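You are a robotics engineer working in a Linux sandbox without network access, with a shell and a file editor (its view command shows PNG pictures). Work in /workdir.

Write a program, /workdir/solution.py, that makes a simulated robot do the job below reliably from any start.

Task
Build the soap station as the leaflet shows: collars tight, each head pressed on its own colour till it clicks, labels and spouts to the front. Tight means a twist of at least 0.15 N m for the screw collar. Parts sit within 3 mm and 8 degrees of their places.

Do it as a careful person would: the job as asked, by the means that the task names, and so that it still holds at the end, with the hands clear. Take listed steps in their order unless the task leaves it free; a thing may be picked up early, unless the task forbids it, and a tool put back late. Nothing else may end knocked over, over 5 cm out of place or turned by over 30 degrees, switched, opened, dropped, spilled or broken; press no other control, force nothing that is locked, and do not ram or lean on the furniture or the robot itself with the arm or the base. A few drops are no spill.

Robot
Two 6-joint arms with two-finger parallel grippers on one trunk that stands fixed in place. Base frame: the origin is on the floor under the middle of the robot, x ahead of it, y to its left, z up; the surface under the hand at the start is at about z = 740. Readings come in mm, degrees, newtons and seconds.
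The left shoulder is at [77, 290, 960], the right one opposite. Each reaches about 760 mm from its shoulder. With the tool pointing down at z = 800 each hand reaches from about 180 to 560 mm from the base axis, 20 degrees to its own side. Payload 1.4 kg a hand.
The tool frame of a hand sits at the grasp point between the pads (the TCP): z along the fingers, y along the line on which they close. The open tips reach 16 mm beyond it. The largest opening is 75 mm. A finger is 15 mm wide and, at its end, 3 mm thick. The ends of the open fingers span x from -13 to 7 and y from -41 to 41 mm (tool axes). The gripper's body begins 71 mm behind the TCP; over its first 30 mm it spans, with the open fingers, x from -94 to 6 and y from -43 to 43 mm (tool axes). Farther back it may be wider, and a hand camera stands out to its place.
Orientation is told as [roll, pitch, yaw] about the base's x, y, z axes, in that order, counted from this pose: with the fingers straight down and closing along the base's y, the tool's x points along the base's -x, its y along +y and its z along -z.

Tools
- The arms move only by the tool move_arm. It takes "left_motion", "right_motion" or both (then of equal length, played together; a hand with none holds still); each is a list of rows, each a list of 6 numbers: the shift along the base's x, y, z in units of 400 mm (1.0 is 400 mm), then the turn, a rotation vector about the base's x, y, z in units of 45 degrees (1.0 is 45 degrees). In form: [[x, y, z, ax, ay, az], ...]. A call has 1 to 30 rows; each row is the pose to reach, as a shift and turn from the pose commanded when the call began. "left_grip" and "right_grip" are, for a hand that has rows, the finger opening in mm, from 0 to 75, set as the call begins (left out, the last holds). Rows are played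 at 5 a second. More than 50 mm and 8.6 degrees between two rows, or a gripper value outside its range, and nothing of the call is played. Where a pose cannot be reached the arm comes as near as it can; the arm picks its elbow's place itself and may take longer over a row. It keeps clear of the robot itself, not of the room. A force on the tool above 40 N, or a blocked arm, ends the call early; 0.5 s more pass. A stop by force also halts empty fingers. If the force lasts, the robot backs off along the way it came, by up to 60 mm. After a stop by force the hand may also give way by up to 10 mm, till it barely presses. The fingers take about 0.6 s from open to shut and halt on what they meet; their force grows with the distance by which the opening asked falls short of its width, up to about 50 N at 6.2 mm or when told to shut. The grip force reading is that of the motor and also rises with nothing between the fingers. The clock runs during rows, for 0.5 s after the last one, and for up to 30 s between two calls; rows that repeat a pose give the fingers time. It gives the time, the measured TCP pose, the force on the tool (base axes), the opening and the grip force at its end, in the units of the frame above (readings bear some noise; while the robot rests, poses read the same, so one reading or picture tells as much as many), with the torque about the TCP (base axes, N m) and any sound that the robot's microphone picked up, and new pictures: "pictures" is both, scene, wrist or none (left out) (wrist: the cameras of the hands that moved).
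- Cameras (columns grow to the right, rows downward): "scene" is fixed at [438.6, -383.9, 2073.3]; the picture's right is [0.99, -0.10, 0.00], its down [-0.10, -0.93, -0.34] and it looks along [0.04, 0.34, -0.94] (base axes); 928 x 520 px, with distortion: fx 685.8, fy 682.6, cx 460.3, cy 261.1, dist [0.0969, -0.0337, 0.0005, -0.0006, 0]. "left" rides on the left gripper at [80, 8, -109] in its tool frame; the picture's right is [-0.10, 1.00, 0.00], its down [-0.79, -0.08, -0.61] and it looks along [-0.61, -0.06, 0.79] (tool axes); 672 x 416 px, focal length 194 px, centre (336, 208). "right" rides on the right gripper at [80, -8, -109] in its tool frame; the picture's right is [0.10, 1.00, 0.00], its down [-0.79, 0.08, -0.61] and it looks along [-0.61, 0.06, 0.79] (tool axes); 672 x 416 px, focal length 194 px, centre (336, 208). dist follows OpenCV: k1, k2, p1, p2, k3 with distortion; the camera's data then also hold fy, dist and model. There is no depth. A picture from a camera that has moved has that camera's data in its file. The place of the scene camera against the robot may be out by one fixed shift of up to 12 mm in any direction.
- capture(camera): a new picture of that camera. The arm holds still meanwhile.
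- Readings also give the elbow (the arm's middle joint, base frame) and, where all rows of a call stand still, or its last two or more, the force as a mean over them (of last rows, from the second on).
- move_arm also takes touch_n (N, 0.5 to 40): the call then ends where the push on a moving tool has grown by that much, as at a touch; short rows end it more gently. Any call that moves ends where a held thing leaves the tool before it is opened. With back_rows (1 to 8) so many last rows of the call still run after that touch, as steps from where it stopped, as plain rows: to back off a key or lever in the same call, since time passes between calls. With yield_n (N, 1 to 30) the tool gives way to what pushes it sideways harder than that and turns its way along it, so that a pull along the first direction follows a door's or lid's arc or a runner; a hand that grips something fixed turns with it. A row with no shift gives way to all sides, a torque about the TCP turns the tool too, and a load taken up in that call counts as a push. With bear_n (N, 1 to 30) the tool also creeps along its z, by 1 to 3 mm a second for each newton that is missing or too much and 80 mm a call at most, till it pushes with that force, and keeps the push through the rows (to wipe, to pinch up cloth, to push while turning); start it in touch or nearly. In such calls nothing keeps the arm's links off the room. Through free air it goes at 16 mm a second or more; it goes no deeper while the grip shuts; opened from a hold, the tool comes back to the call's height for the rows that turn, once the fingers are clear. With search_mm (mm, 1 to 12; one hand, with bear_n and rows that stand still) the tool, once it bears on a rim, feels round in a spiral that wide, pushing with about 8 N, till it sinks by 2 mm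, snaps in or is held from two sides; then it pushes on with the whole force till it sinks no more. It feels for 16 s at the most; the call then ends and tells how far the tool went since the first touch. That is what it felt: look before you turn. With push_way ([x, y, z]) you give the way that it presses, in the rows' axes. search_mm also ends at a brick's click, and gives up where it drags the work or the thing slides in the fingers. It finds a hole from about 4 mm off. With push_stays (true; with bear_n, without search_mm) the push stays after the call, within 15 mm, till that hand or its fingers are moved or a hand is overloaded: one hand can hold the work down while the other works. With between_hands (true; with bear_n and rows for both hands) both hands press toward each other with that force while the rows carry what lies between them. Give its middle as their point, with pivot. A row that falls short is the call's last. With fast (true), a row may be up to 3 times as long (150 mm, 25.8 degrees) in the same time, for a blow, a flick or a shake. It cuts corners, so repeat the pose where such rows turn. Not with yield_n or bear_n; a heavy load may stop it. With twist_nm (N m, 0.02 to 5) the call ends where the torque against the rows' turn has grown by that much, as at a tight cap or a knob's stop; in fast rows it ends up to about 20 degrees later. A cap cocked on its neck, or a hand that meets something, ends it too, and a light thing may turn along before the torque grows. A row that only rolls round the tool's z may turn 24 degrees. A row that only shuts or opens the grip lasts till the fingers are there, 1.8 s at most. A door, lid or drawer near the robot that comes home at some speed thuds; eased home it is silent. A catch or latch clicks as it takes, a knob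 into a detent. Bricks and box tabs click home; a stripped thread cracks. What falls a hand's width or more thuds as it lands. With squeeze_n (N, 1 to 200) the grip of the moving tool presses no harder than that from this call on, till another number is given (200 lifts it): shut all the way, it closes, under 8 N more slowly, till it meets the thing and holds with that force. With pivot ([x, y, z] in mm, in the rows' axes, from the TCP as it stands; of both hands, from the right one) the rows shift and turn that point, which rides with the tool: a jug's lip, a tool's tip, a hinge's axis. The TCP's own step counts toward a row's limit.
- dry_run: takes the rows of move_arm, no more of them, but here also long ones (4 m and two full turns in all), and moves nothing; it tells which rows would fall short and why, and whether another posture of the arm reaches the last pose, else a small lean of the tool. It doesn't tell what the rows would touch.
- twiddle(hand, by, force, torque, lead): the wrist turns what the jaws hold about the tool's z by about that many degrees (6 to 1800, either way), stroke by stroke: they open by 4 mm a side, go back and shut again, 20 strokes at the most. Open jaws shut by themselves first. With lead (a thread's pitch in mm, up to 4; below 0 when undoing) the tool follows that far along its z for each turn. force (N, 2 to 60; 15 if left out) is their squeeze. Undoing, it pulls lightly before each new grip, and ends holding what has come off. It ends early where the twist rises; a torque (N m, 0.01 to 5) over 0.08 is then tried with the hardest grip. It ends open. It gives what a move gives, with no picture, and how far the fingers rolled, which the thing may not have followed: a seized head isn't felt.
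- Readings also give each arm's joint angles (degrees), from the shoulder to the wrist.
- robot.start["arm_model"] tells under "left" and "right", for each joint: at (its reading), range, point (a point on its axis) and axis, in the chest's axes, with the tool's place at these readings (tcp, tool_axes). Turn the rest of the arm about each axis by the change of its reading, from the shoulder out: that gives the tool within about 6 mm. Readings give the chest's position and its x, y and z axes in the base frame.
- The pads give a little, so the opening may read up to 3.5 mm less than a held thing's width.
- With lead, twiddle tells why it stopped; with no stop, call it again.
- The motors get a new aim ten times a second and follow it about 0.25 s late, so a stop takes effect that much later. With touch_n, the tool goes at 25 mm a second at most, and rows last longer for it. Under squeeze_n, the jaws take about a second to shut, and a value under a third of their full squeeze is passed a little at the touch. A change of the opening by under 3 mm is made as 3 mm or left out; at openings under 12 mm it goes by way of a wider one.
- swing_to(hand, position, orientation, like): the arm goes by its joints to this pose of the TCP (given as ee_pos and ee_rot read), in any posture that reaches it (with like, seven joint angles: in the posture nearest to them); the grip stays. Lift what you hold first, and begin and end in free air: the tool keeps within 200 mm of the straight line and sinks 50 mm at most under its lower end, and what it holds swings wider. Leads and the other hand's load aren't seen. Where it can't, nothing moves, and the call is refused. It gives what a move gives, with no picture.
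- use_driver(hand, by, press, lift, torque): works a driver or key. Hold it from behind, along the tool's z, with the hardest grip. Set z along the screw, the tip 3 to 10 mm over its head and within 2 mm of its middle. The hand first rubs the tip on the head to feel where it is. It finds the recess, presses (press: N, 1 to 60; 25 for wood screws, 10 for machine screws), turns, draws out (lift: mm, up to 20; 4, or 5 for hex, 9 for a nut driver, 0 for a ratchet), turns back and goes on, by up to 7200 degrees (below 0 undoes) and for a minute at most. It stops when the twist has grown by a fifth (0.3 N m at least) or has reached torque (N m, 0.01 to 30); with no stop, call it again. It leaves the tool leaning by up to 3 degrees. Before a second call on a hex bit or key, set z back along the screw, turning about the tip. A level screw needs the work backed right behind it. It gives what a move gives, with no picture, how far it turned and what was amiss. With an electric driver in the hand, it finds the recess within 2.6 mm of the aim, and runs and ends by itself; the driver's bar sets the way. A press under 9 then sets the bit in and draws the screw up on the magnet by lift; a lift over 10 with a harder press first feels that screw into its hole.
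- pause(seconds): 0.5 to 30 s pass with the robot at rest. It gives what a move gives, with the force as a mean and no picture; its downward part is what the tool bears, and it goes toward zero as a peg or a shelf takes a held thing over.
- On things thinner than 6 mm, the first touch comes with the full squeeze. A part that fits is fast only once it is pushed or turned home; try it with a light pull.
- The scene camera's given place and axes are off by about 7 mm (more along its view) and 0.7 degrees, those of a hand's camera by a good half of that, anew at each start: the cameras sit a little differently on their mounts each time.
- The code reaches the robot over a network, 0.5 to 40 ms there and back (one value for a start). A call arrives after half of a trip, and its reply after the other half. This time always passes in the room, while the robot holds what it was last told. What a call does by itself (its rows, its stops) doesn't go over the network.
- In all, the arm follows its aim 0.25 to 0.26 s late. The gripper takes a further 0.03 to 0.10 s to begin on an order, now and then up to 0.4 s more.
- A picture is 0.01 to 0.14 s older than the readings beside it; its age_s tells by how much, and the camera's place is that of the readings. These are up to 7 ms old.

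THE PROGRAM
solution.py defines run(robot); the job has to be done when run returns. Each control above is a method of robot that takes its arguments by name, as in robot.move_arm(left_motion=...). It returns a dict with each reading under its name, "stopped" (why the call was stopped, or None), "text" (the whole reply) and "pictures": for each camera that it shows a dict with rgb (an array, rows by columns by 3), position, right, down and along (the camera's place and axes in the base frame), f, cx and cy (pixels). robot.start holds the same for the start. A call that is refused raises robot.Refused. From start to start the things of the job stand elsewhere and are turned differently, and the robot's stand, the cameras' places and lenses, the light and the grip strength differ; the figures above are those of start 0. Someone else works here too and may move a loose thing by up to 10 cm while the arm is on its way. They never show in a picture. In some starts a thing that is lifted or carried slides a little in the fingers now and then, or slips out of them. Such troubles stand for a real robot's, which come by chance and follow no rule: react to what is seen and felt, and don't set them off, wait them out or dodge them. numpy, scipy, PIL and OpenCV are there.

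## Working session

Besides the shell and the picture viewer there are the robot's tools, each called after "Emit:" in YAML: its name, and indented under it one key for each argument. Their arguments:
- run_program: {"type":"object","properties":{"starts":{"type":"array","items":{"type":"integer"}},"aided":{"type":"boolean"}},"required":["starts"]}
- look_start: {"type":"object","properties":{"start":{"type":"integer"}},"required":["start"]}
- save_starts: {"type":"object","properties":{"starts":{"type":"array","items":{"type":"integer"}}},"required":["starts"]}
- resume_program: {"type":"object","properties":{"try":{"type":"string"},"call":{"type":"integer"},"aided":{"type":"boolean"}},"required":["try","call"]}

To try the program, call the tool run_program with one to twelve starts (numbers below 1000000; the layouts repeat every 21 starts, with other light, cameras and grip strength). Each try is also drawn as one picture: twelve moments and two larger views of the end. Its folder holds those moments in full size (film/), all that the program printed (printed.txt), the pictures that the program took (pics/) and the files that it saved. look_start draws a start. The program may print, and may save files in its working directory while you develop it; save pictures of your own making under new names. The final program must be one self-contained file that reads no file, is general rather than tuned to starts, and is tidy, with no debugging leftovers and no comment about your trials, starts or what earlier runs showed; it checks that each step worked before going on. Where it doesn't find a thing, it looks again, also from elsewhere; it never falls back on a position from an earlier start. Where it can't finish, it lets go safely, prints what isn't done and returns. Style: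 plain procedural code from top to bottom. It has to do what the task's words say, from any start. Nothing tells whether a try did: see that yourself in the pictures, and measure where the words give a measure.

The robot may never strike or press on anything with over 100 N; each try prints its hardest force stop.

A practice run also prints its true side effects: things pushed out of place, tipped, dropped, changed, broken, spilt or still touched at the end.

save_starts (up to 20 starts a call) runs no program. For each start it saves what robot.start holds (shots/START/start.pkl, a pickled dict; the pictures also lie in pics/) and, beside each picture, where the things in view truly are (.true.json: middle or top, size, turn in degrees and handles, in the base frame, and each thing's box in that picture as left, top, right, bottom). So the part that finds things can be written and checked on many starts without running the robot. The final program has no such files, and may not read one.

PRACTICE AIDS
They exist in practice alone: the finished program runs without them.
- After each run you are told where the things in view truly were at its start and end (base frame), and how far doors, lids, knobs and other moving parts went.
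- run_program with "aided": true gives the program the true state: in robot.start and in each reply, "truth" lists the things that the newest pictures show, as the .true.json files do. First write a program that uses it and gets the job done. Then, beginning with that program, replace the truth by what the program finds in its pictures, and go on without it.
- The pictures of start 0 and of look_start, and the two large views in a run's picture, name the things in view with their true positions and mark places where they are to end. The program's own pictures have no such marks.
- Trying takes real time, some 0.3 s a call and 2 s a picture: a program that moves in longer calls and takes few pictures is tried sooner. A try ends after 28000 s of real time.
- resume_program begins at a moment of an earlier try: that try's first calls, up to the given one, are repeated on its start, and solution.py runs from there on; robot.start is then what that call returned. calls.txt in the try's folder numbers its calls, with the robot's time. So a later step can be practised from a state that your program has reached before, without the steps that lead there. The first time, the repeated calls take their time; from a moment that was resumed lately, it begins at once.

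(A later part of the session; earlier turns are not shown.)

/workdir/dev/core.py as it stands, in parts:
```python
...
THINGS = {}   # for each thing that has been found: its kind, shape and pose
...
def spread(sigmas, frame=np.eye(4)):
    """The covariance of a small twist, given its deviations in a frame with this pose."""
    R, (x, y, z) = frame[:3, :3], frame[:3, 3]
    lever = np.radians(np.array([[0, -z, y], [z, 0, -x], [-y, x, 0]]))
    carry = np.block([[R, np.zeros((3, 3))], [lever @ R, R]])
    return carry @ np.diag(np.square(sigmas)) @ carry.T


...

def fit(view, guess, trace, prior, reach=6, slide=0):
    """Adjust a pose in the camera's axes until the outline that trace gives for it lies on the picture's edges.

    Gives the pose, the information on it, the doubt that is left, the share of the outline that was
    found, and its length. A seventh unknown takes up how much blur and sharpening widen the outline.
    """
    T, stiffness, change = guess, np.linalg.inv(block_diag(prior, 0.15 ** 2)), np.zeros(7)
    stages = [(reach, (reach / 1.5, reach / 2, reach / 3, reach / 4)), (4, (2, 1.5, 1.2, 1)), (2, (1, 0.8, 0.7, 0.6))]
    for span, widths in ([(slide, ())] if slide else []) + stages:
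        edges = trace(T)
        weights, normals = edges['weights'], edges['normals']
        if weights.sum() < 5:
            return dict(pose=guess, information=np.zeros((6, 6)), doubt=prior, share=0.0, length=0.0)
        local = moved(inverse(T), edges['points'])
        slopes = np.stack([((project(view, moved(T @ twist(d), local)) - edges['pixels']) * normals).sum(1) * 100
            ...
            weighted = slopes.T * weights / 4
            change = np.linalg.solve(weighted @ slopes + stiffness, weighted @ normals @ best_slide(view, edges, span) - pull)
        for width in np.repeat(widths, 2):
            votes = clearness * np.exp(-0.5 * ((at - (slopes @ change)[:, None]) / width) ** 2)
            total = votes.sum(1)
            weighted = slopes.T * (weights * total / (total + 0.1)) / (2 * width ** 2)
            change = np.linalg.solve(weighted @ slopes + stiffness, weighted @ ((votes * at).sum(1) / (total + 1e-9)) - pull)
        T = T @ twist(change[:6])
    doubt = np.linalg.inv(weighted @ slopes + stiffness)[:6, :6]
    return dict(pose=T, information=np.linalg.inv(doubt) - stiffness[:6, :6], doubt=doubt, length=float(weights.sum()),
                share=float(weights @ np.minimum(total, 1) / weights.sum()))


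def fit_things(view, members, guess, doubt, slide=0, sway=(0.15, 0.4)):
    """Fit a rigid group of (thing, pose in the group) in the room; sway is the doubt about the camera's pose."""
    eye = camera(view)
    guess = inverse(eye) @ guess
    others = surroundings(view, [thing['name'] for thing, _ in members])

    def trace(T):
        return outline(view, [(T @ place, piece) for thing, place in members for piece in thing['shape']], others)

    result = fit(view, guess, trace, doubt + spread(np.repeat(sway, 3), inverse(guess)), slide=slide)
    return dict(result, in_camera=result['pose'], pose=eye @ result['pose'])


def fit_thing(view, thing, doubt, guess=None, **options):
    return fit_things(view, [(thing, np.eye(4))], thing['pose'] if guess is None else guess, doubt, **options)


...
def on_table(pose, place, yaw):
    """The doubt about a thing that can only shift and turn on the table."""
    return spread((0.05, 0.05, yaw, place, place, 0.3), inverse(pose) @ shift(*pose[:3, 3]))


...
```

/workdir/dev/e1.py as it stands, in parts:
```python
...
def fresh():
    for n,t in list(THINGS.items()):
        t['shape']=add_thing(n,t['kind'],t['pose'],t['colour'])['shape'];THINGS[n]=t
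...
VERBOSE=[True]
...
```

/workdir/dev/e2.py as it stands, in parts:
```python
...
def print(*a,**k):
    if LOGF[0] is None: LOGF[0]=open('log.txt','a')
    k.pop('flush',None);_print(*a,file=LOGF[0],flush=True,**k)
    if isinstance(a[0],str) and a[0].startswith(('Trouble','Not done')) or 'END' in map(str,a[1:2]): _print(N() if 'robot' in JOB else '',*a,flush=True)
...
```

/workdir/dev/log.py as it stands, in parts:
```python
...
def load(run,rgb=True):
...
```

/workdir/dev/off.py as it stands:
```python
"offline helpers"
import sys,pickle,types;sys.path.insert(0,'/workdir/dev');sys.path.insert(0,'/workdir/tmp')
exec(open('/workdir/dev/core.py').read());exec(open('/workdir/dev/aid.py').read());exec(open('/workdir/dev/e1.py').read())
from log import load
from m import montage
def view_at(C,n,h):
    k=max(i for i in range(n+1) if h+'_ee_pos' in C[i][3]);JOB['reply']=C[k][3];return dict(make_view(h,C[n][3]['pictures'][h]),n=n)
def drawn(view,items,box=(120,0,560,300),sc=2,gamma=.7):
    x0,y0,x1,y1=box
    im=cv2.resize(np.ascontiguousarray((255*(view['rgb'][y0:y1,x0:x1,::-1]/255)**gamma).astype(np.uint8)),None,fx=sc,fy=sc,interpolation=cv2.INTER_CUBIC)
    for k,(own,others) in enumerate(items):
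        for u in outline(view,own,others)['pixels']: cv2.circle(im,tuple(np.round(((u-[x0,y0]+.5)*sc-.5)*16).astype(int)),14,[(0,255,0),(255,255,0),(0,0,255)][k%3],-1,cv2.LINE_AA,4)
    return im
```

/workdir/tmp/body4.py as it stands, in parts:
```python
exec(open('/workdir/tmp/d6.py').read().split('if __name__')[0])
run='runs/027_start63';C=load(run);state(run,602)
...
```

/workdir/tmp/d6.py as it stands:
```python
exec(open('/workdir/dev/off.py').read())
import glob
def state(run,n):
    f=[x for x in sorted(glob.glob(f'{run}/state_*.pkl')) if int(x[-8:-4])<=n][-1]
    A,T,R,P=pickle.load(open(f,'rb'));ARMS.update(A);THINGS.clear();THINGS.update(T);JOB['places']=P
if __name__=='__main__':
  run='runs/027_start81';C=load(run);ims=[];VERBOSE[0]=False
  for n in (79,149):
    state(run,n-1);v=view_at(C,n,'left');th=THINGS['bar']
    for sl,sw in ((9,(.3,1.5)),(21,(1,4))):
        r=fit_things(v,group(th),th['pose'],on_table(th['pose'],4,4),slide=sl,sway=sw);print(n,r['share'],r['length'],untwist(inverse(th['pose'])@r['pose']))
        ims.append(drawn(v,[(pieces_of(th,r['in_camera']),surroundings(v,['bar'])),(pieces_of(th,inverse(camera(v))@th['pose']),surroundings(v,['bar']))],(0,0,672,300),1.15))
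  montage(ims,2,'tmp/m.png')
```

View /workdir/runs/030_start91/film.png

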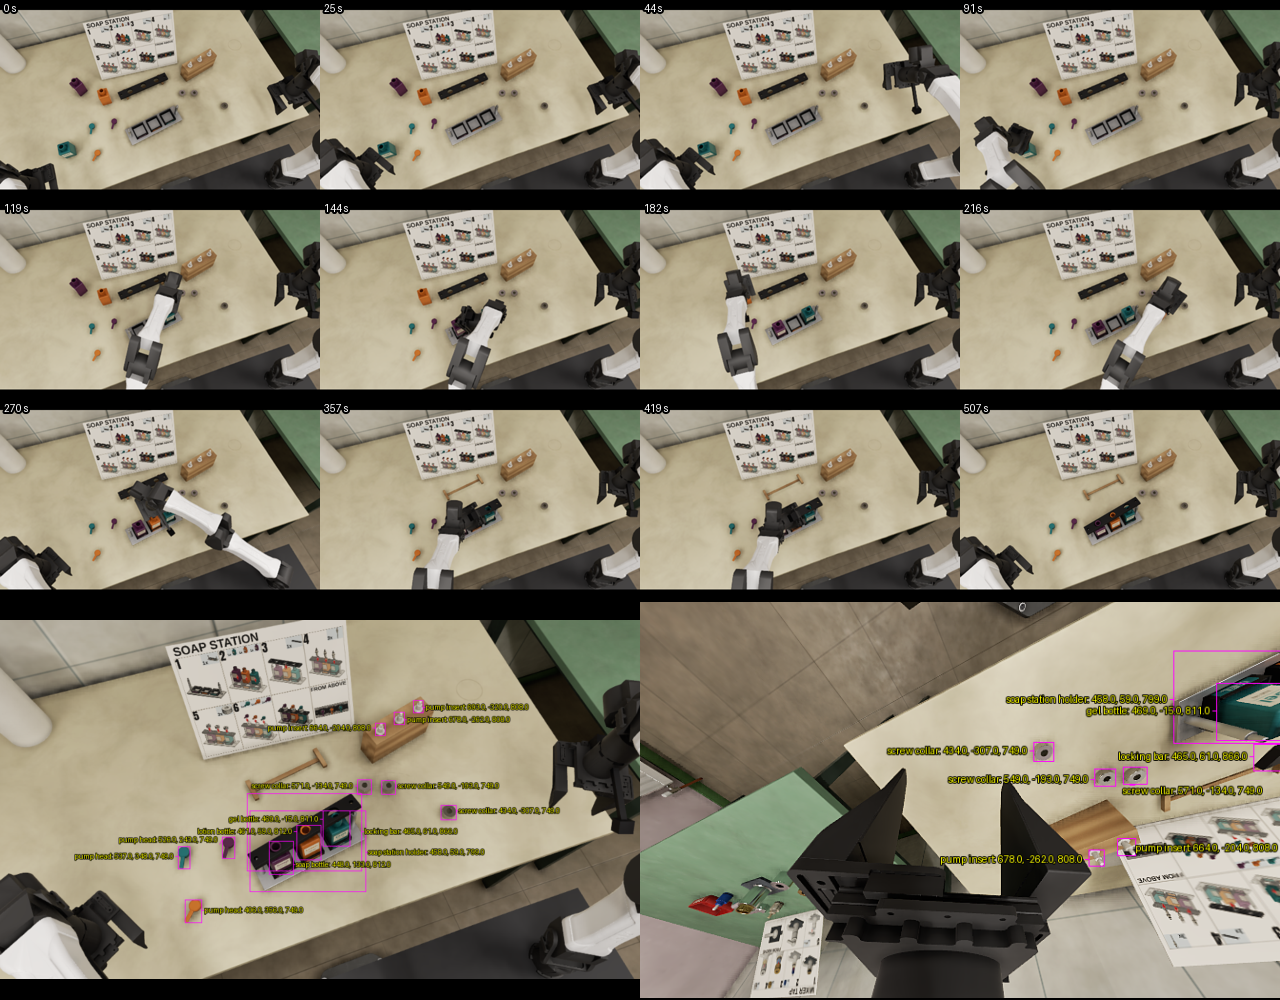

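```bash
cd /workdir && cat > tmp/lg.sh <<'E'
#!/bin/bash
# lg.sh run from to : log lines between two call numbers, without the step-by-step lines unless LOUD=1
awk -v a=$2 -v b=$3 -v loud=${LOUD:-0} '{ if ($1 ~ /^[0-9]+$/) n=$1; if (n>=a && n<=b && (loud==1 || $2!="z" || $0 ~ /stopped|snap|thud|OOR/)) print substr($0,1,170)}' runs/$1/log.txt
E
chmod +x tmp/lg.sh; tmp/lg.sh 030_start94 138 215; echo ......; tmp/lg.sh 030_start94 235 520 | grep -v "HELD\|take_stock\|lower" | head -150
```

```text
    141 TRUE gel bottle on holder [  43.1 -140.6] foot 0.0 yaw 119 tilt 0
    141 fit teal bottle 1 0.48 124 [ 0.  -0.6  0.1  0.1  0.8  3. ]
    147 TRUE gel bottle on holder [  43.1 -140.6] foot 0.0 yaw 119 tilt 0
    147 fit teal bottle 1 0.51 124 [ 0.1  0.2 -0.1 -1.5 -0.5 -0.4]
    150 TRUE gel bottle on holder [  42.1 -140.6] foot 66.0 yaw 119 tilt 0
    150 fit teal bottle 1 0.56 100 [ 0.  -0.1  0.5  0.8 -0.5  0.3]
150 line_up [-37.4 513.6 827.1 -51.3  20.3  -0.2]
      151 z 135.8 lag [0. 0. 0.] yaw 32 F [0.3, -0.9, 1.0] Mz 0.08 op 32.3 stopped in row 7 (left hand): the held thing left the tool; the commanded pose is now the measu
Trouble: the left hand was stopped: stopped in row 7 (left hand): the held thing left the tool; the commanded pose is now the measured one
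151 state 257 s cpu 40
151 set_down 
    153 TRUE gel bottle on holder [ 56.6 -99. ] foot 0.0 yaw 83 tilt 0
    153 fit teal bottle 1 0.02 90 [ 0.1  1.5  3.6 -2.6 -0.2 -5.2]
153 lower 
163 let_go 
166 take left teal bottle w48 [-47.4 390.1 814.1  78.   20.7  -0.1] in thing [ 0. 20.  0.]
    168 TRUE gel bottle on holder [ 58.9 -90.1] foot 0.0 yaw 80 tilt 0
168 take_stock 
Trouble: the teal bottle is no longer where it was
168 state 281 s cpu 44
168 search teal bottle
211 make_sure_of_front teal bottle
211 take left teal bottle w48 [-43.5 431.9 815.5  36.7  20.    0. ] in thing [ 0. 20.  0.]
    214 TRUE gel bottle on holder [ 58.9 -90.1] foot 0.0 yaw 80 tilt 0
214 take_stock 
    214 fit teal bottle 1 0.61 116 [-0.  -0.3 -1.2  4.2 -2.9 -3.6]
214 check_label 
......
    240 TRUE gel bottle on holder [74.1  0.4] foot 16.0 yaw -1 tilt 1
    240 fit teal bottle 1 0.47 54 [-0.1 -0.3  0.3  0.  -0.1  0.2]
240 let_go 
242 state 400 s cpu 51
242 check 
    243 TRUE gel bottle on holder [75.  -1.6] foot 12.0 yaw 0 tilt 0
    243 fit holder 4 0.47 234 [ 0.3 -0.7 -0.6  1.2  0.6 -0.4]
    243 fit teal bottle 1 0.58 93 [-0.   0.5  0.2  1.  -0.5 -1.7]
243 check_label 
243 state 400 s cpu 51
243 take left bar w42 [-25.5 607.8 763.7 -49.9  50.    0. ] in thing [-162.4   50.     0. ]
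    245 TRUE locking bar on holder [ 32.1 145. ] foot 12.0 yaw -5 tilt 0
    245 fit bar 1 0.66 156 [-0.1  0.3 -0.4  1.2 -0.7  1.5]
    251 TRUE locking bar on holder [ 32.1 145. ] foot 12.0 yaw -5 tilt 0
    251 fit bar 1 0.5 87 [-0.   0.   0.2  0.3 -0.6  1.6]
    257 TRUE locking bar on holder [ 32.1 145. ] foot 12.0 yaw -5 tilt 0
    257 fit bar 1 0.58 84 [ 0.1 -0.1  0.1  0.1 -0.2 -0.9]
    260 TRUE locking bar on holder [ 35.  141.9] foot 48.0 yaw 14 tilt 1
    260 fit bar 1 0.76 57 [ 0.6  0.1  1.2  1.3  0.2 -0.2]
260 line_up [-30.  468.4 855.3 -61.1  50.4   1.7]
    262 TRUE locking bar on holder [ 4.4 40.9] foot 135.0 yaw 0 tilt 1
    262 fit bar 1 0.74 61 [-0.4  0.1  0.  -0.   0.   0.2]
    262 fit holder 4 0.0 0 [-0. -0.  0.  0. -0.  0.]
    EST bar [ -0.6  40.4 140.1] -179.4 ERR bar [-5.  -0.6  1.6] lean 49
    265 TRUE locking bar on holder [  1.6 -39.1] foot 140.0 yaw 0 tilt 1
    265 fit bar 1 0.76 44 [-0.3 -0.1  0.  -0.   0.1 -0. ]
    265 fit holder 4 0.42 32 [ 0.  -0.1 -0.5 -2.8 -2.1  0.6]
    EST bar [  1.7 -39.1 141.2] -179.4 ERR bar [ 0.1  0.  -0.3] lean 50
    268 TRUE locking bar on holder [ 0.9 -2. ] foot 135.0 yaw 0 tilt 1
    268 fit bar 1 0.87 46 [-0.3 -0.   0.1  0.   0.   0. ]
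    268 fit holder 4 0.0 0 [ 0. -0.  0.  0.  0. -0.]
    EST bar [ -2.3  -0.5 137.1] -179.4 ERR bar [-3.1  1.5 -0.4] lean 50
    280 TRUE locking bar on holder [ 3.  -0.1] foot 129.0 yaw -1 tilt 1
    280 fit bar 1 0.58 43 [ 1.1 -1.   1.2  0.1  0.3 -0.3]
281 line_up [-30.  468.7 855.3 -62.6  51.4   1.9]
    283 TRUE locking bar on holder [ 5.4 39.8] foot 139.0 yaw -2 tilt 2
    283 fit bar 1 0.64 46 [-1.6 -0.3 -1.3  0.  -0.3  0.6]
    283 fit holder 4 0.0 0 [ 0.  0.  0.  0.  0. -0.]
    EST bar [  0.1  40.  143.6] 178.6 ERR bar [-5.2 -0.3  1. ] lean 51
    286 TRUE locking bar on holder [  2.6 -40.1] foot 140.0 yaw 0 tilt 1
    286 fit bar 1 0.91 43 [-0.1 -0.  -0.2 -0.   0.   0. ]
    286 fit holder 4 0.0 0 [-0. -0.  0.  0. -0. -0.]
    EST bar [ -0.5 -41.7 141.9] 179.9 ERR bar [-3.1 -1.6  0.4] lean 51
    289 TRUE locking bar on holder [3.  0.9] foot 129.0 yaw -1 tilt 1
    289 fit bar 1 0.72 65 [ 0.5 -0.1 -1.1  0.1  0.  -3.8]
    289 fit holder 4 0.0 0 [-0. -0.  0.  0. -0. -0.]
    EST bar [ -1.8  -0.1 132.6] 179.1 ERR bar [-4.7 -1.   0.1] lean 51
    301 TRUE locking bar on holder [8.1 1.7] foot 130.0 yaw 0 tilt 0
    301 fit bar 1 0.94 48 [-0.3 -0.6  0.1  0.1 -0.1 -0.1]
302 line_up [-30.  468.6 858.4 -58.4  52.4  -0.5]
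    304 TRUE locking bar on holder [ 5.4 39.8] foot 141.0 yaw 0 tilt 1
    304 fit bar 1 0.87 56 [ 0.3  0.  -0.1 -0.   0.  -0. ]
    304 fit holder 4 0.0 0 [ 0. -0.  0.  0. -0.  0.]
    EST bar [ -0.6  39.7 143.7] -179.4 ERR bar [-5.9  0.   0.2] lean 52
    307 TRUE locking bar on holder [  1.6 -39.1] foot 140.0 yaw 0 tilt 1
    307 fit bar 1 0.91 48 [-0.3 -0.   0.1  0.  -0.   0. ]
    307 fit holder 4 0.0 0 [ 0. -0. -0.  0.  0.  0.]
    EST bar [ -1.9 -40.5 141.9] -179.7 ERR bar [-3.6 -1.3  0.3] lean 52
    310 TRUE locking bar on holder [ 4.  -0.1] foot 134.0 yaw 0 tilt 1
    310 fit bar 1 0.92 51 [ 0.1  0.  -0.   0.   0.   0. ]
    310 fit holder 4 0.0 0 [ 0. -0. -0.  0. -0. -0.]
    EST bar [ -1.4  -0.4 137. ] -179.4 ERR bar [-5.3 -0.2  0.4] lean 52
    322 TRUE locking bar on holder [6.1 2.8] foot 130.0 yaw 0 tilt 0
    322 fit bar 1 0.64 44 [ 0.1 -1.3  0.6  0.2  0.1 -0.1]
323 line_up [-30.  468.6 858.5 -59.2  53.7  -0.2]
    325 TRUE locking bar on holder [ 5.4 40.8] foot 140.0 yaw -1 tilt 1
    325 fit bar 1 0.84 52 [-0.2 -0.1 -0.7 -0.  -0.   0.1]
    325 fit holder 4 0.0 0 [ 0. -0. -0.  0. -0. -0.]
    EST bar [ -1.2  40.6 142.6] 179.7 ERR bar [-6.6 -0.3  0. ] lean 53
    328 TRUE locking bar on holder [  1.7 -38.1] foot 138.0 yaw 0 tilt 1
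    328 fit bar 1 0.92 46 [-0.1  0.   0.  -0.  -0.   0. ]
    328 fit holder 4 0.0 0 [ 0. -0.  0.  0. -0.  0.]
    EST bar [ -2.3 -39.9 141.2] -179.9 ERR bar [-4.  -1.8  0.6] lean 53
    331 TRUE locking bar on holder [3.  0.9] foot 134.0 yaw 0 tilt 1
    331 fit bar 1 0.92 49 [ 0.1 -0.  -0.  -0.   0.  -0. ]
    331 fit holder 4 0.0 0 [-0. -0.  0.  0.  0. -0.]
    EST bar [ -2.6   0.  137.1] -179.7 ERR bar [-5.6 -0.7 -0.5] lean 53
    343 TRUE locking bar on holder [7.1 2.8] foot 130.0 yaw 0 tilt 0
    343 fit bar 1 0.85 48 [-0.1 -0.7  0.1  0.1 -0.   0. ]
344 line_up [-30.  468.5 858.3 -58.2  54.5  -0.6]
    346 TRUE locking bar on holder [ 4.4 40.9] foot 139.0 yaw 0 tilt 1
    346 fit bar 1 0.89 50 [-0.1  0.   0.1 -0.  -0.   0. ]
    346 fit holder 4 0.0 0 [ 0.  0. -0.  0.  0.  0.]
    EST bar [ -1.5  40.3 142. ] -179.5 ERR bar [-5.9 -0.4  0.4] lean 54
    349 TRUE locking bar on holder [  1.7 -38.1] foot 139.0 yaw 0 tilt 1
    349 fit bar 1 0.87 47 [ 0.3 -0.  -0.4 -0.   0.1 -0.1]
    349 fit holder 4 0.0 0 [-0.  0.  0.  0.  0. -0.]
    EST bar [ -1.7 -39.5 141.8] 179.8 ERR bar [-3.4 -1.3  0.3] lean 54
    352 TRUE locking bar on holder [4.  0.9] foot 135.0 yaw 0 tilt 1
    352 fit bar 1 0.82 47 [-0.1 -0.   0.1 -0.  -0.   0. ]
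    352 fit holder 4 0.0 0 [-0.  0.  0.  0.  0. -0.]
    EST bar [ -1.8   0.5 137.6] -179.5 ERR bar [-5.8 -0.2  0.1] lean 54
    364 TRUE locking bar on holder [7.1 3.8] foot 130.0 yaw 0 tilt 0
    364 fit bar 1 0.69 58 [ 0.4 -0.9  2.5  0.1  0.2 -0.1]
365 line_up [-29.9 468.7 858.4 -61.3  55.4   0.2]
    367 TRUE locking bar on holder [ 4.4 40.9] foot 141.0 yaw -2 tilt 1
    367 fit bar 1 0.84 69 [-0.7 -0.1 -1.2 -0.  -0.2  0.3]
    367 fit holder 4 0.0 0 [ 0.  0.  0.  0.  0. -0.]
    EST bar [ -2.1  40.8 144.9] 179.1 ERR bar [-6.4 -0.4  0.4] lean 55
    370 TRUE locking bar on holder [  1.6 -39.1] foot 139.0 yaw -1 tilt 1
    370 fit bar 1 0.83 71 [ 0.1 -0.  -0.7 -0.  -0.  -0. ]
    370 fit holder 4 0.0 0 [-0. -0. -0.  0. -0.  0.]
    EST bar [ -1.7 -40.8 142. ] 179.3 ERR bar [-3.3 -1.7  0.4] lean 55
    373 TRUE locking bar on holder [3.  0.9] foot 134.0 yaw -1 tilt 1
    373 fit bar 1 0.85 72 [ 0.  -0.  -0.1 -0.   0.  -0. ]
    373 fit holder 4 0.0 0 [ 0.  0. -0.  0. -0.  0.]
    EST bar [ -2.9   0.2 137. ] -179.8 ERR bar [-5.9 -0.6  0.4] lean 55
    385 TRUE locking bar on holder [7.  0.8] foot 130.0 yaw -1 tilt 0
    385 fit bar 1 0.62 82 [-1.3  4.4  4.7 -0.9 -0.1 11.6]
Trouble: the bar does not go in
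386 state 574 s cpu 64
386 set_down 
    388 TRUE locking bar on holder [ 29.9 140. ] foot 20.0 yaw 8 tilt 7
    388 fit bar 1 0.51 95 [ 0.1  0.1  1.  -0.   0.   0.2]
396 let_go 
398 take left bar w42 [-25.3 608.6 765.8 -50.1  50.3  -0.1] in thing [-180.   50.    0.]
    400 TRUE locking bar on holder [ 35.  142.9] foot 12.0 yaw 6 tilt 0
    400 fit bar 1 0.27 138 [ 0.1 -0.2 -6.3  0.4 12.  -8.5]
Trouble: the bar is no longer where it was
400 state 609 s cpu 81
400 search bar
443 take left bar w42 [-23.7 596.2 765.2 122.2 -30.    0. ] in thing [  0. -30.   0.]
    446 TRUE locking bar on holder [ 35.  142.9] foot 12.0 yaw 6 tilt 0
    446 fit bar 1 0.44 248 [ -0.3   0.5  -0.2  -2.1 -11.5  11.7]
Trouble: the bar is no longer where it was
446 state 700 s cpu 95
446 search bar
489 take right bar w42 [ 30.8 637.4 763.7  41.5  50.    0. ] in thing [-26.5  50.    0. ]
    491 TRUE locking bar on holder [ 35.  142.9] foot 12.0 yaw 6 tilt 0
    491 fit bar 1 0.67 158 [-0.  -0.5  0.4  0.9 -2.8 -0.6]
    497 TRUE locking bar on holder [ 35.  142.9] foot 12.0 yaw 6 tilt 0
    497 fit bar 1 0.55 85 [-0.   0.1 -0.  -0.   0.1 -0.2]
    503 TRUE locking bar on holder [ 35.  142.9] foot 12.0 yaw 6 tilt 0
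    503 fit bar 1 0.54 90 [-0.3 -0.1 -0.1 -0.   0.1  1. ]
    506 TRUE locking bar on holder [ 36.  141.8] foot 54.0 yaw -20 tilt 0
    506 fit bar 1 0.85 60 [ 0.6  0.  -0.2  0.3  0.1  0.1]
506 line_up [ 41.2 539.3 851.3  50.9  49.9  -0.5]
    508 TRUE locking bar on holder [ 6.3 36.8] foot 137.0 yaw -1 tilt 1
    508 fit bar 1 0.72 51 [-0.1 -0.   0.   0.   0.   0. ]
    508 fit holder 4 0.0 0 [ 0. -0.  0. -0. -0.  0.]
    EST bar [  3.5  38.6 139.8] 179.5 ERR bar [ 2.9 -1.8  0.2] lean 49
    511 TRUE locking bar on holder [  3.5 -42.1] foot 139.0 yaw -1 tilt 1
    511 fit bar 1 0.77 50 [-1.5 -0.3  1.1 -0.  -0.2 -0.6]
    511 fit holder 4 0.0 0 [ 0.  0. -0.  0. -0.  0.]
    EST bar [  1.9 -41.4 139.8] -178.9 ERR bar [ 1.6 -0.7 -1.7] lean 49
    514 TRUE locking bar on holder [ 2.9 -3.1] foot 135.0 yaw -2 tilt 2
    514 fit bar 1 0.73 53 [ 0.1 -0.   0.1 -0.  -0.   0. ]
    514 fit holder 4 0.0 0 [-0. -0. -0.  0. -0.  0.]
    EST bar [  2.5  -0.8 136.1] 180.0 ERR bar [ 0.6 -2.3 -2.5] lean 49
```

```bash
cd /workdir && tmp/lg.sh 030_start84 525 612 | grep -v "HELD\|take_stock\|lower" | head -50; echo; LOUD=1 tmp/lg.sh 030_start102 535 570 | head -60
```

```text
    530 TRUE pump head on holder [-440.2  327.3] foot 0.0 yaw 156 tilt 0
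    530 fit teal head 1 0.29 39 [ 0.2  0.2 -1.7 -1.   1.5  0.1]
Trouble: the teal head is no longer where it was
530 state 876 s cpu 100
530 search teal head
574 take left teal head w27 [ 38.2 145.8 762.7 -26.  -30.    0. ] in thing [-119.3  -30.     0. ]
    577 TRUE pump head on holder [-440.2  327.3] foot 0.0 yaw 156 tilt 0
    577 fit teal head 1 0.64 37 [ 0.  -0.1 -0.3  4.6  1.7 -0.2]
    583 TRUE pump head on holder [-440.3  325. ] foot 0.0 yaw 153 tilt 0
    583 fit teal head 1 0.29 28 [ 0.1  0.3 -2.  -1.8  0.9  1.2]
    586 TRUE pump head on holder [-415.6  336. ] foot 32.0 yaw 139 tilt 0
    586 fit teal head 1 0.38 24 [ 0.1 -0.1 -0.5  0.4  1.3  0.3]
586 set_down 
    588 TRUE pump head on holder [-285.6  270.2] foot 34.0 yaw 10 tilt 1
    588 fit teal head 1 0.48 26 [-0.   0.  -0.5 -0.1  0.4 -0. ]
599 let_go 
601 state 988 s cpu 108
601 take right teal head w27 [ 68.1 641.1 762.3   6.9  40.    0. ] in thing [76. 40.  0.]
    605 TRUE pump head on holder [-285.5  272.4] foot 0.0 yaw 10 tilt 0
    605 fit teal head 1 0.45 47 [ 0.1 -0.  -0.7  0.7  7.2  0.6]
    611 TRUE pump head on holder [-285.5  272.4] foot 0.0 yaw 10 tilt 0
    611 fit teal head 1 0.34 44 [ 0.1 -0.1 -0.9  0.9  0.7  0.1]

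      536 z 140.3 lag [ 0.  -0.2 -2.2] yaw 100 F [4.5, -1.3, 0.7] Mz -0.04 op 45.4   
      537 z 141.4 lag [ 0.5 -0.  -1.1] yaw 100 F [-4.6, 1.0, -0.1] Mz 0.04 op 31.7   
      538 z 139.8 lag [ 0.2 -0.2  0.5] yaw 61 F [-4.7, 2.1, 1.8] Mz 0.06 op 31.7   
      539 z 139.5 lag [0.2 0.3 0.6] yaw 21 F [-1.9, 0.6, 3.9] Mz 0.1 op 31.7   
      540 z 139.1 lag [ 0.3 -0.4  0.6] yaw -19 F [-2.8, 2.4, 3.6] Mz 0.11 op 31.7   
      541 z 139.6 lag [0. 0. 0.] yaw -33 F [-3.3, 1.1, -0.1] Mz 0.02 op 31.7 stopped in row 4 (left hand): the torque grew by the amount asked; the commanded pose is now 
      542 z 139.4 lag [0.6 0.3 1.2] yaw -36 F [-1.9, 0.1, 0.1] Mz 0.3 op 31.7   
      543 z 139.2 lag [ 0.6 -0.   1. ] yaw -38 F [-7.6, 1.2, 0.3] Mz 0.63 op 31.7   
      544 z 140.1 lag [ 1.3 -0.1 -1.1] yaw -36 F [5.1, -2.3, 0.0] Mz -0.04 op 31.7   
544 let_go 
546 state 892 s cpu 79
546 check 
    547 TRUE screw collar on holder [-75.7  -0.7] foot 118.0 yaw 11 tilt 0
    547 fit holder 11 0.43 396 [ 0.2 -0.   0.   0.9  1.   0.8]
    547 fit collar 3 1 0.6 48 [-0.7 -0.1 -1.1 -0.3  0.3  1.1]
547 state 892 s cpu 79
548 take left teal head w27 [ -9.7 169.7 761.5  86.2   0.    0. ] in thing [-90.   0.   0.]
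    550 TRUE pump head on holder [-318.9  -57.3] foot 0.0 yaw -148 tilt 0
550 take_stock 
    550 fit teal head 1 0.58 49 [ 0.2 -0.   0.9 -0.8 -4.2 -7.1]
    556 TRUE pump head on holder [-318.9  -57.3] foot 0.0 yaw -148 tilt 0
    556 fit teal head 1 0.46 57 [-0.1 -0.1 -0.1  0.6 -0.7 -1.1]
      557 z 15.0 lag [0. 0. 0.] yaw 85 F [-2.7, -0.5, 1.1] Mz -0.04 op 38.2 stopped in row 1 (left hand): the force on the tool passed its limit at 40 N (the readings are
Trouble: the left hand was stopped: stopped in row 1 (left hand): the force on the tool passed its limit at 40 N (the readings are from after the stop); the commanded pos
557 state 909 s cpu 83
557 let_go 
560 take left teal head w27 [ -9.7 169.7 761.5 -78.8   0.    0. ] in thing [105.   0.   0.]
    562 TRUE pump head on holder [-319.6  -58. ] foot 0.0 yaw -149 tilt 0
562 take_stock 
    562 fit teal head 1 0.33 51 [-0.2 -0.1 -0.7  0.8 -1.  -6.5]
    568 TRUE pump head on holder [-319.6  -58. ] foot 0.0 yaw -149 tilt 0
    568 fit teal head 1 0.13 55 [-0.  -0.  -0.2 -0.  -0.4 -0.4]
Trouble: the teal head is no longer where it was
568 state 928 s cpu 87
568 search teal head
```

```bash
cd /workdir && LOUD=1 tmp/lg.sh 030_start102 735 800 | head -80; for r in 84 91 94 102; do grep -h "ERR" runs/030_start$r/log.txt | sed 's/.*ERR//' | grep -v bar | tr '\n' ';'; echo; done
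```

```text
      735 z 181.4 lag [0.5 0.9 2.5] yaw 10 F [2.5, 1.2, 2.1] Mz 0.04 op 26.0   
      736 z 179.5 lag [1.6 2.4 3.9] yaw 10 F [2.0, 1.1, 3.1] Mz 0.01 op 26.0   
      737 z 175.8 lag [1.4 1.8 3.4] yaw 10 F [-4.6, -3.1, -1.4] Mz -0.02 op 26.0   
    738 TRUE pump head on holder [ 75.7 -14.8] foot 157.0 yaw 0 tilt 0
    738 fit teal head 1 0.45 21 [ 0.2 -0.  -0.3  0.   0.1 -0. ]
    HELD z 155.9
738 let_go 
740 state 1204 s cpu 104
740 check 
    741 TRUE pump head on holder [ 75.7 -13.4] foot 156.0 yaw 0 tilt 0
    741 fit holder 12 0.37 690 [-0.3  0.1  0.6 -1.1  2.6  1.1]
    741 fit teal head 1 0.62 49 [ 0.4 -0.1  0.1  0.3  1.3  0.1]
741 state 1204 s cpu 104
741 press teal head
    743 TRUE pump head on holder [ 75.7 -13.4] foot 156.0 yaw 0 tilt 0
    743 fit holder 12 0.38 913 [ 0.1  0.1  0.3 -0.   3.   2.1]
    743 fit teal head 1 0.56 43 [ 0.4 -0.3  0.3  0.5  1.2  1.1]
750 push_down 
      751 z 179.6 lag [3.1 1.9 3.1] yaw 10 F [5.7, 3.3, 5.6] Mz -0.01 op 26.0   
      752 z 179.1 lag [2.8 2.2 5.6] yaw 10 F [4.5, 3.1, 6.7] Mz 0.01 op 26.0   
      753 z 178.3 lag [3.  2.1 7.8] yaw 10 F [2.9, 2.1, 9.2] Mz -0.01 op 26.0   
      754 z 176.8 lag [12.7 10.6 16.2] yaw 10 F [-6.7, -5.1, 7.1] Mz 0.04 op 26.0   
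      755 z 176.6 lag [ 3.3  3.4 12.1] yaw 10 F [-9.1, -6.6, 10.7] Mz 0.02 op 26.0   
      756 z 175.6 lag [15.  12.4 22.3] yaw 10 F [-3.9, -3.6, 12.7] Mz 0.02 op 26.0   
      757 z 174.8 lag [17.9 14.  26.1] yaw 10 F [-5.5, -4.4, 15.1] Mz 0.0 op 26.0   
      758 z 173.2 lag [21.5 16.8 29.3] yaw 10 F [-5.2, -3.2, 16.3] Mz -0.02 op 26.0   
      759 z 171.2 lag [22.1 18.6 31.2] yaw 9 F [-4.8, -4.2, 17.6] Mz 0.05 op 26.0   
      760 z 170.3 lag [24.8 18.7 34.3] yaw 10 F [-2.9, -3.0, 21.8] Mz 0.02 op 26.0   
      761 z 167.4 lag [29.4 22.9 37.3] yaw 10 F [-2.3, -1.9, 23.1] Mz 0.01 op 26.0   
      762 z 165.8 lag [31.3 24.  39.5] yaw 9 F [-2.7, -2.0, 24.0] Mz 0.02 op 26.0   
      763 z 162.1 lag [31.6 25.1 39.4] yaw 9 F [-4.6, -2.7, 23.0] Mz 0.01 op 26.0   
      764 z 160.5 lag [30.6 23.8 40.2] yaw 9 F [-3.1, -3.1, 25.5] Mz 0.01 op 26.0   
      765 z 159.6 lag [33.9 27.3 43.8] yaw 9 F [-2.5, -2.9, 28.6] Mz 0.01 op 26.0   
      766 z 158.4 lag [38.2 30.6 47.4] yaw 9 F [-7.9, -5.9, 29.2] Mz 0.01 op 26.0   
767 let_go 
Trouble: the teal head does not click
769 state 1245 s cpu 105
769 press teal head
    772 TRUE pump head on holder [ 76.4 -14.1] foot 153.0 yaw 0 tilt 0
    772 fit holder 12 0.37 523 [ 0.8 -0.2  0.1  2.   2.9  2.8]
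    772 fit teal head 1 0.59 49 [-0.5  0.4 -0.   1.1  1.6 -1.7]
779 push_down 
      780 z 177.1 lag [0.8 0.9 2.4] yaw 42 F [3.4, -3.8, 6.0] Mz 0.0 op 25.6   
      781 z 176.8 lag [1.1 1.5 5.1] yaw 42 F [1.4, -1.8, 7.0] Mz 0.0 op 25.6   
      782 z 175.1 lag [ 8.2  0.3 10.7] yaw 42 F [1.1, -2.2, 11.8] Mz -0.02 op 25.6   
      783 z 174.6 lag [13.8 -0.  15.9] yaw 42 F [-5.5, 3.8, 8.7] Mz -0.02 op 25.6   
      784 z 174.2 lag [10.9  0.5 16.7] yaw 42 F [-6.0, 3.0, 12.5] Mz 0.03 op 25.6   
      785 z 173.1 lag [15.   0.2 20.8] yaw 42 F [-6.1, 3.5, 15.3] Mz 0.0 op 25.6   
      786 z 172.6 lag [18.4  0.4 24.8] yaw 42 F [-1.8, -0.3, 20.0] Mz 0.0 op 25.6   
      787 z 171.6 lag [24.4  0.1 29.2] yaw 42 F [-6.5, 1.1, 21.0] Mz 0.05 op 25.6   
      788 z 169.4 lag [24.1 -0.1 30.5] yaw 42 F [-4.0, 0.9, 22.7] Mz 0.02 op 25.6   
      789 z 168.1 lag [26.3  0.2 32.9] yaw 42 F [-5.5, 1.3, 23.7] Mz 0.04 op 25.6   
      790 z 163.8 lag [27.2  0.6 32.1] yaw 42 F [-6.2, 2.3, 24.2] Mz 0.03 op 25.6   
      791 z 163.4 lag [27.8  0.  34.9] yaw 42 F [-3.6, 1.9, 26.3] Mz 0.02 op 25.6   
      792 z 162.4 lag [31.   0.2 37.9] yaw 42 F [-5.6, 1.4, 30.2] Mz 0.04 op 25.6   
      793 z 160.4 lag [34.5  0.1 40.5] yaw 41 F [-9.4, 5.0, 32.0] Mz 0.06 op 25.6  snap 
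794 let_go 
796 state 1291 s cpu 105
796 check 
    797 TRUE pump head on holder [ 75.  -14.1] foot 152.0 yaw 0 tilt 0
    797 fit holder 12 0.38 365 [ 0.4 -0.6  0.4  3.2  5.4  0.8]
    797 fit teal head 1 0.63 51 [ 0.6  0.3 -0.3  0.7  1.1 -0.7]
797 state 1291 s cpu 105
797 take left orange head w27 [-13.8 240.4 762.9  73.7 -20.    0. ] in thing [134.6 -20.    0. ]
    799 TRUE pump head on holder [-248.9  -58. ] foot 0.0 yaw -30 tilt 0
799 take_stock 
    799 fit orange head 1 0.75 49 [-0.1 -0.1 -0.2  0.6 -1.5 -2.7]
 bottle [2.  0.8 0.5] lean 39; bottle [ 0.5 -0.3  1.2] lean 30; bottle [ 2.1 -1.3 -0.5] lean -0; insert [0.9 0.2 0.7] lean 70; insert [ 2.5 -0.4  0.3] lean 71; insert [-1.  -0.3  1.2] lean 79; insert [-0.1 -0.8 -0.5] lean 80; insert [ 1.7 -1.8  2.7] lean 86; insert [-0.  -3.9  1.5] lean 87; collar [-0.9 -1.3  0.7] lean 17; collar [-1.6 -0.9  1.2] lean 38; collar [-0.5 -1.4  0.5] lean 52; head [ 4.3 -2.3 -1.1] lean 39; head [ 0.2 -0.2 -1.3] lean -19; head [ 0.9 -0.3 -1.8] lean 19;
 bottle [ 1.5  0.6 -1. ] lean 19; bottle [-2.   0.7 -0.2] lean 69; bottle [ 1.4 -0.5 -0.2] lean 20;
 bottle [ 1.4 -1.  -0.3] lean -0; bottle [ 1.  -1.7  0.6] lean 19; bottle [ 3.1  0.8 -0.7] lean 19; insert [ 1.4  0.6 -0.3] lean 50; insert [-0.   1.6  0.6] lean 50; insert [ 0.  -1.1 -0.6] lean 40; insert [ 2.3 -0.5 -0.4] lean 39; insert [ 1.3 -1.  -0.4] lean 30; insert [ 3.4 -0.2 -1.6] lean 31; collar [-1.8  0.3  1.1] lean 8; collar [ 1.1 -0.6 -0.9] lean 29; collar [ 0.4 -0.4  0.2] lean 20; head [ 0.1  0.2 -3.9] lean 10; head [ 1.2  0.4 -2.2] lean 20; head [ 0.5 -0.4 -5. ] lean -21;
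 bottle [ 1.6 -0.9  0.5] lean 30; bottle [ 1.1 -0.5 -0.7] lean 9; bottle [ 0.9 -1.3 -0.5] lean -0; insert [-1.3 -1.1  2.4] lean 80; insert [-1.4 -1.7  0.5] lean 84; insert [-0.3 -1.   1.7] lean 78; insert [-2.1 -1.5  0.7] lean 81; insert [-1.5 -1.3  0.8] lean 78; insert [-3.2 -1.2  0.4] lean 80; collar [ 0.8 -0.1 -0.3] lean 39; collar [ 0.9 -1.1 -0.5] lean 40; collar [ 1.4 -0.1 -0.3] lean 39; head [ 3.5 -0.2 -0.9] lean 39; head [ 3.3 -0.4 -2. ] lean 39; head [ 3.4  0.1 -1.7] lean 39; head [ 3.4  0.5 -2.4] lean 40; head [ 0.7  0.5 -2.1] lean -19; head [ 2.5  1.  -0. ] lean 50; head [2.1 0.9 0. ] lean 53;
```

```bash
cd /workdir && cat > tmp/w1.py <<'E'
exec(open('/workdir/tmp/d6.py').read().split('if __name__')[0])
import re,inspect
src=open('/workdir/dev/core.py').read();a=src.index('def fit(view');b=src.index('def fit_things')
exec(src[a:b].replace('0.15 ** 2','WP[0] ** 2').replace("    doubt = np.linalg.inv(weighted","    WP[1]=change[6]\n    doubt = np.linalg.inv(weighted"));WP=[2,0];VERBOSE[0]=False
for run in sys.argv[1:]:
    C=load(run);L=open(run+'/log.txt').read();out={}
    for m in re.finditer(r"^(\d+) take (\w+) (\w+ head|collar \d) w",L,re.M):
        n0,hand,name=int(m[1]),m[2],m[3];state(run,n0)
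        if name not in THINGS or THINGS[name]['pose'] is None: continue
        for t in THINGS.values(): t.setdefault('tried',[])
        fresh();th=THINGS[name];caps=[c[0] for c in C[n0+1:n0+14] if c[1]=='capture'][:2];pose=th['pose'];o=[]
        for n in caps:
            v=view_at(C,n,hand);WP[0]=2;r=fit_thing(v,th,on_table(pose,4,3),pose,slide=12,sway=(.1,.1));w=WP[1];pose=r['pose']
            WP[0]=.15;r2=fit_thing(v,th,on_table(pose,4,3)+spread((0,0,0,0,0,2.3)),pose)
            if r['share']>.3: o.append(f"{w:5.2f}/{r2['pose'][2,3]-740:4.1f}")
        out.setdefault(name[:6],[]).append(' '.join(o))
    print(run[-8:]);[print('   ',k,' | '.join(v)) for k,v in sorted(out.items())]
E
export OMP_NUM_THREADS=1; python tmp/w1.py runs/027_start63 runs/027_start68 runs/027_start77 > tmp/a.txt & python tmp/w1.py runs/030_start84 runs/030_start94 runs/030_start102; wait; cat tmp/a.txt
```

```text
_start84
    collar  0.29/ 1.5  0.34/ 1.9 |  0.44/ 2.1  0.19/ 2.1 |  0.15/ 0.7 -0.64/ 0.9
    orange  0.36/ 0.7  0.35/ 0.5
    purple -0.35/-1.7 -0.26/-0.5
    teal h  0.08/-0.1  0.19/ 1.3 | -0.06/-0.1  0.08/ 0.3
_start94
    collar  0.48/ 1.6  0.37/ 1.0 | -0.21/-1.2 -0.13/-0.3 | -0.23/-0.6 -0.06/ 0.1
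    orange -0.31/-2.6 -0.39/-1.8
    purple -0.23/-2.0 -0.15/-1.0
    teal h -0.13/-1.9 -0.38/-2.1
start102
    collar  0.13/ 2.0  0.52/ 2.1 |  0.01/ 1.0  0.34/ 1.4 |  0.36/ 3.2  0.69/ 2.4
    orange -0.20/-2.8 -0.40/-3.0
    purple -1.14/-2.6
    teal h -1.08/-7.3 -1.23/-7.0 |  | -0.66/-2.3
_start63
    collar  0.34/ 2.1  0.48/ 2.7 |  0.41/ 1.8  0.08/ 2.3 |  0.60/ 1.2 -1.43/ 0.1
    orange  0.60/ 2.1  0.52/ 1.7
    purple -0.40/-1.7 -0.21/-0.3
    teal h  0.09/-0.1  0.09/ 0.4 |  0.03/ 0.0  0.03/-0.0 |  0.02/-0.0 -0.02/-0.2 | -0.01/-0.2 -0.44/-1.6 |  0.07/-0.0  0.02/-0.1 |  0.01/-0.4 -0.00/-0.5 |  0.01/ 0.2  0.02/ 0.4 | -0.02/-0.2 -0.06/-0.5
_start68
    collar  0.11/ 0.4  0.00/ 0.1 |  0.37/ 0.1  0.52/ 1.3 |  0.14/ 0.2  0.26/-0.1
    orange -0.17/-1.6 -0.13/-0.8
    purple -0.15/-1.7 -0.17/-1.3 | -0.36/-2.7 -0.45/-2.3
    teal h -0.22/-0.6 -0.07/ 0.0
_start77
    collar  0.38/ 2.1  0.43/ 1.6 |  0.19/ 0.6  0.46/ 2.0 | -0.02/ 0.1  0.24/-0.1
    orange -0.27/-1.8 -0.38/-2.0
    purple -0.27/-2.3 -0.32/-2.0
    teal h -0.30/-1.2 -0.51/-2.2
```

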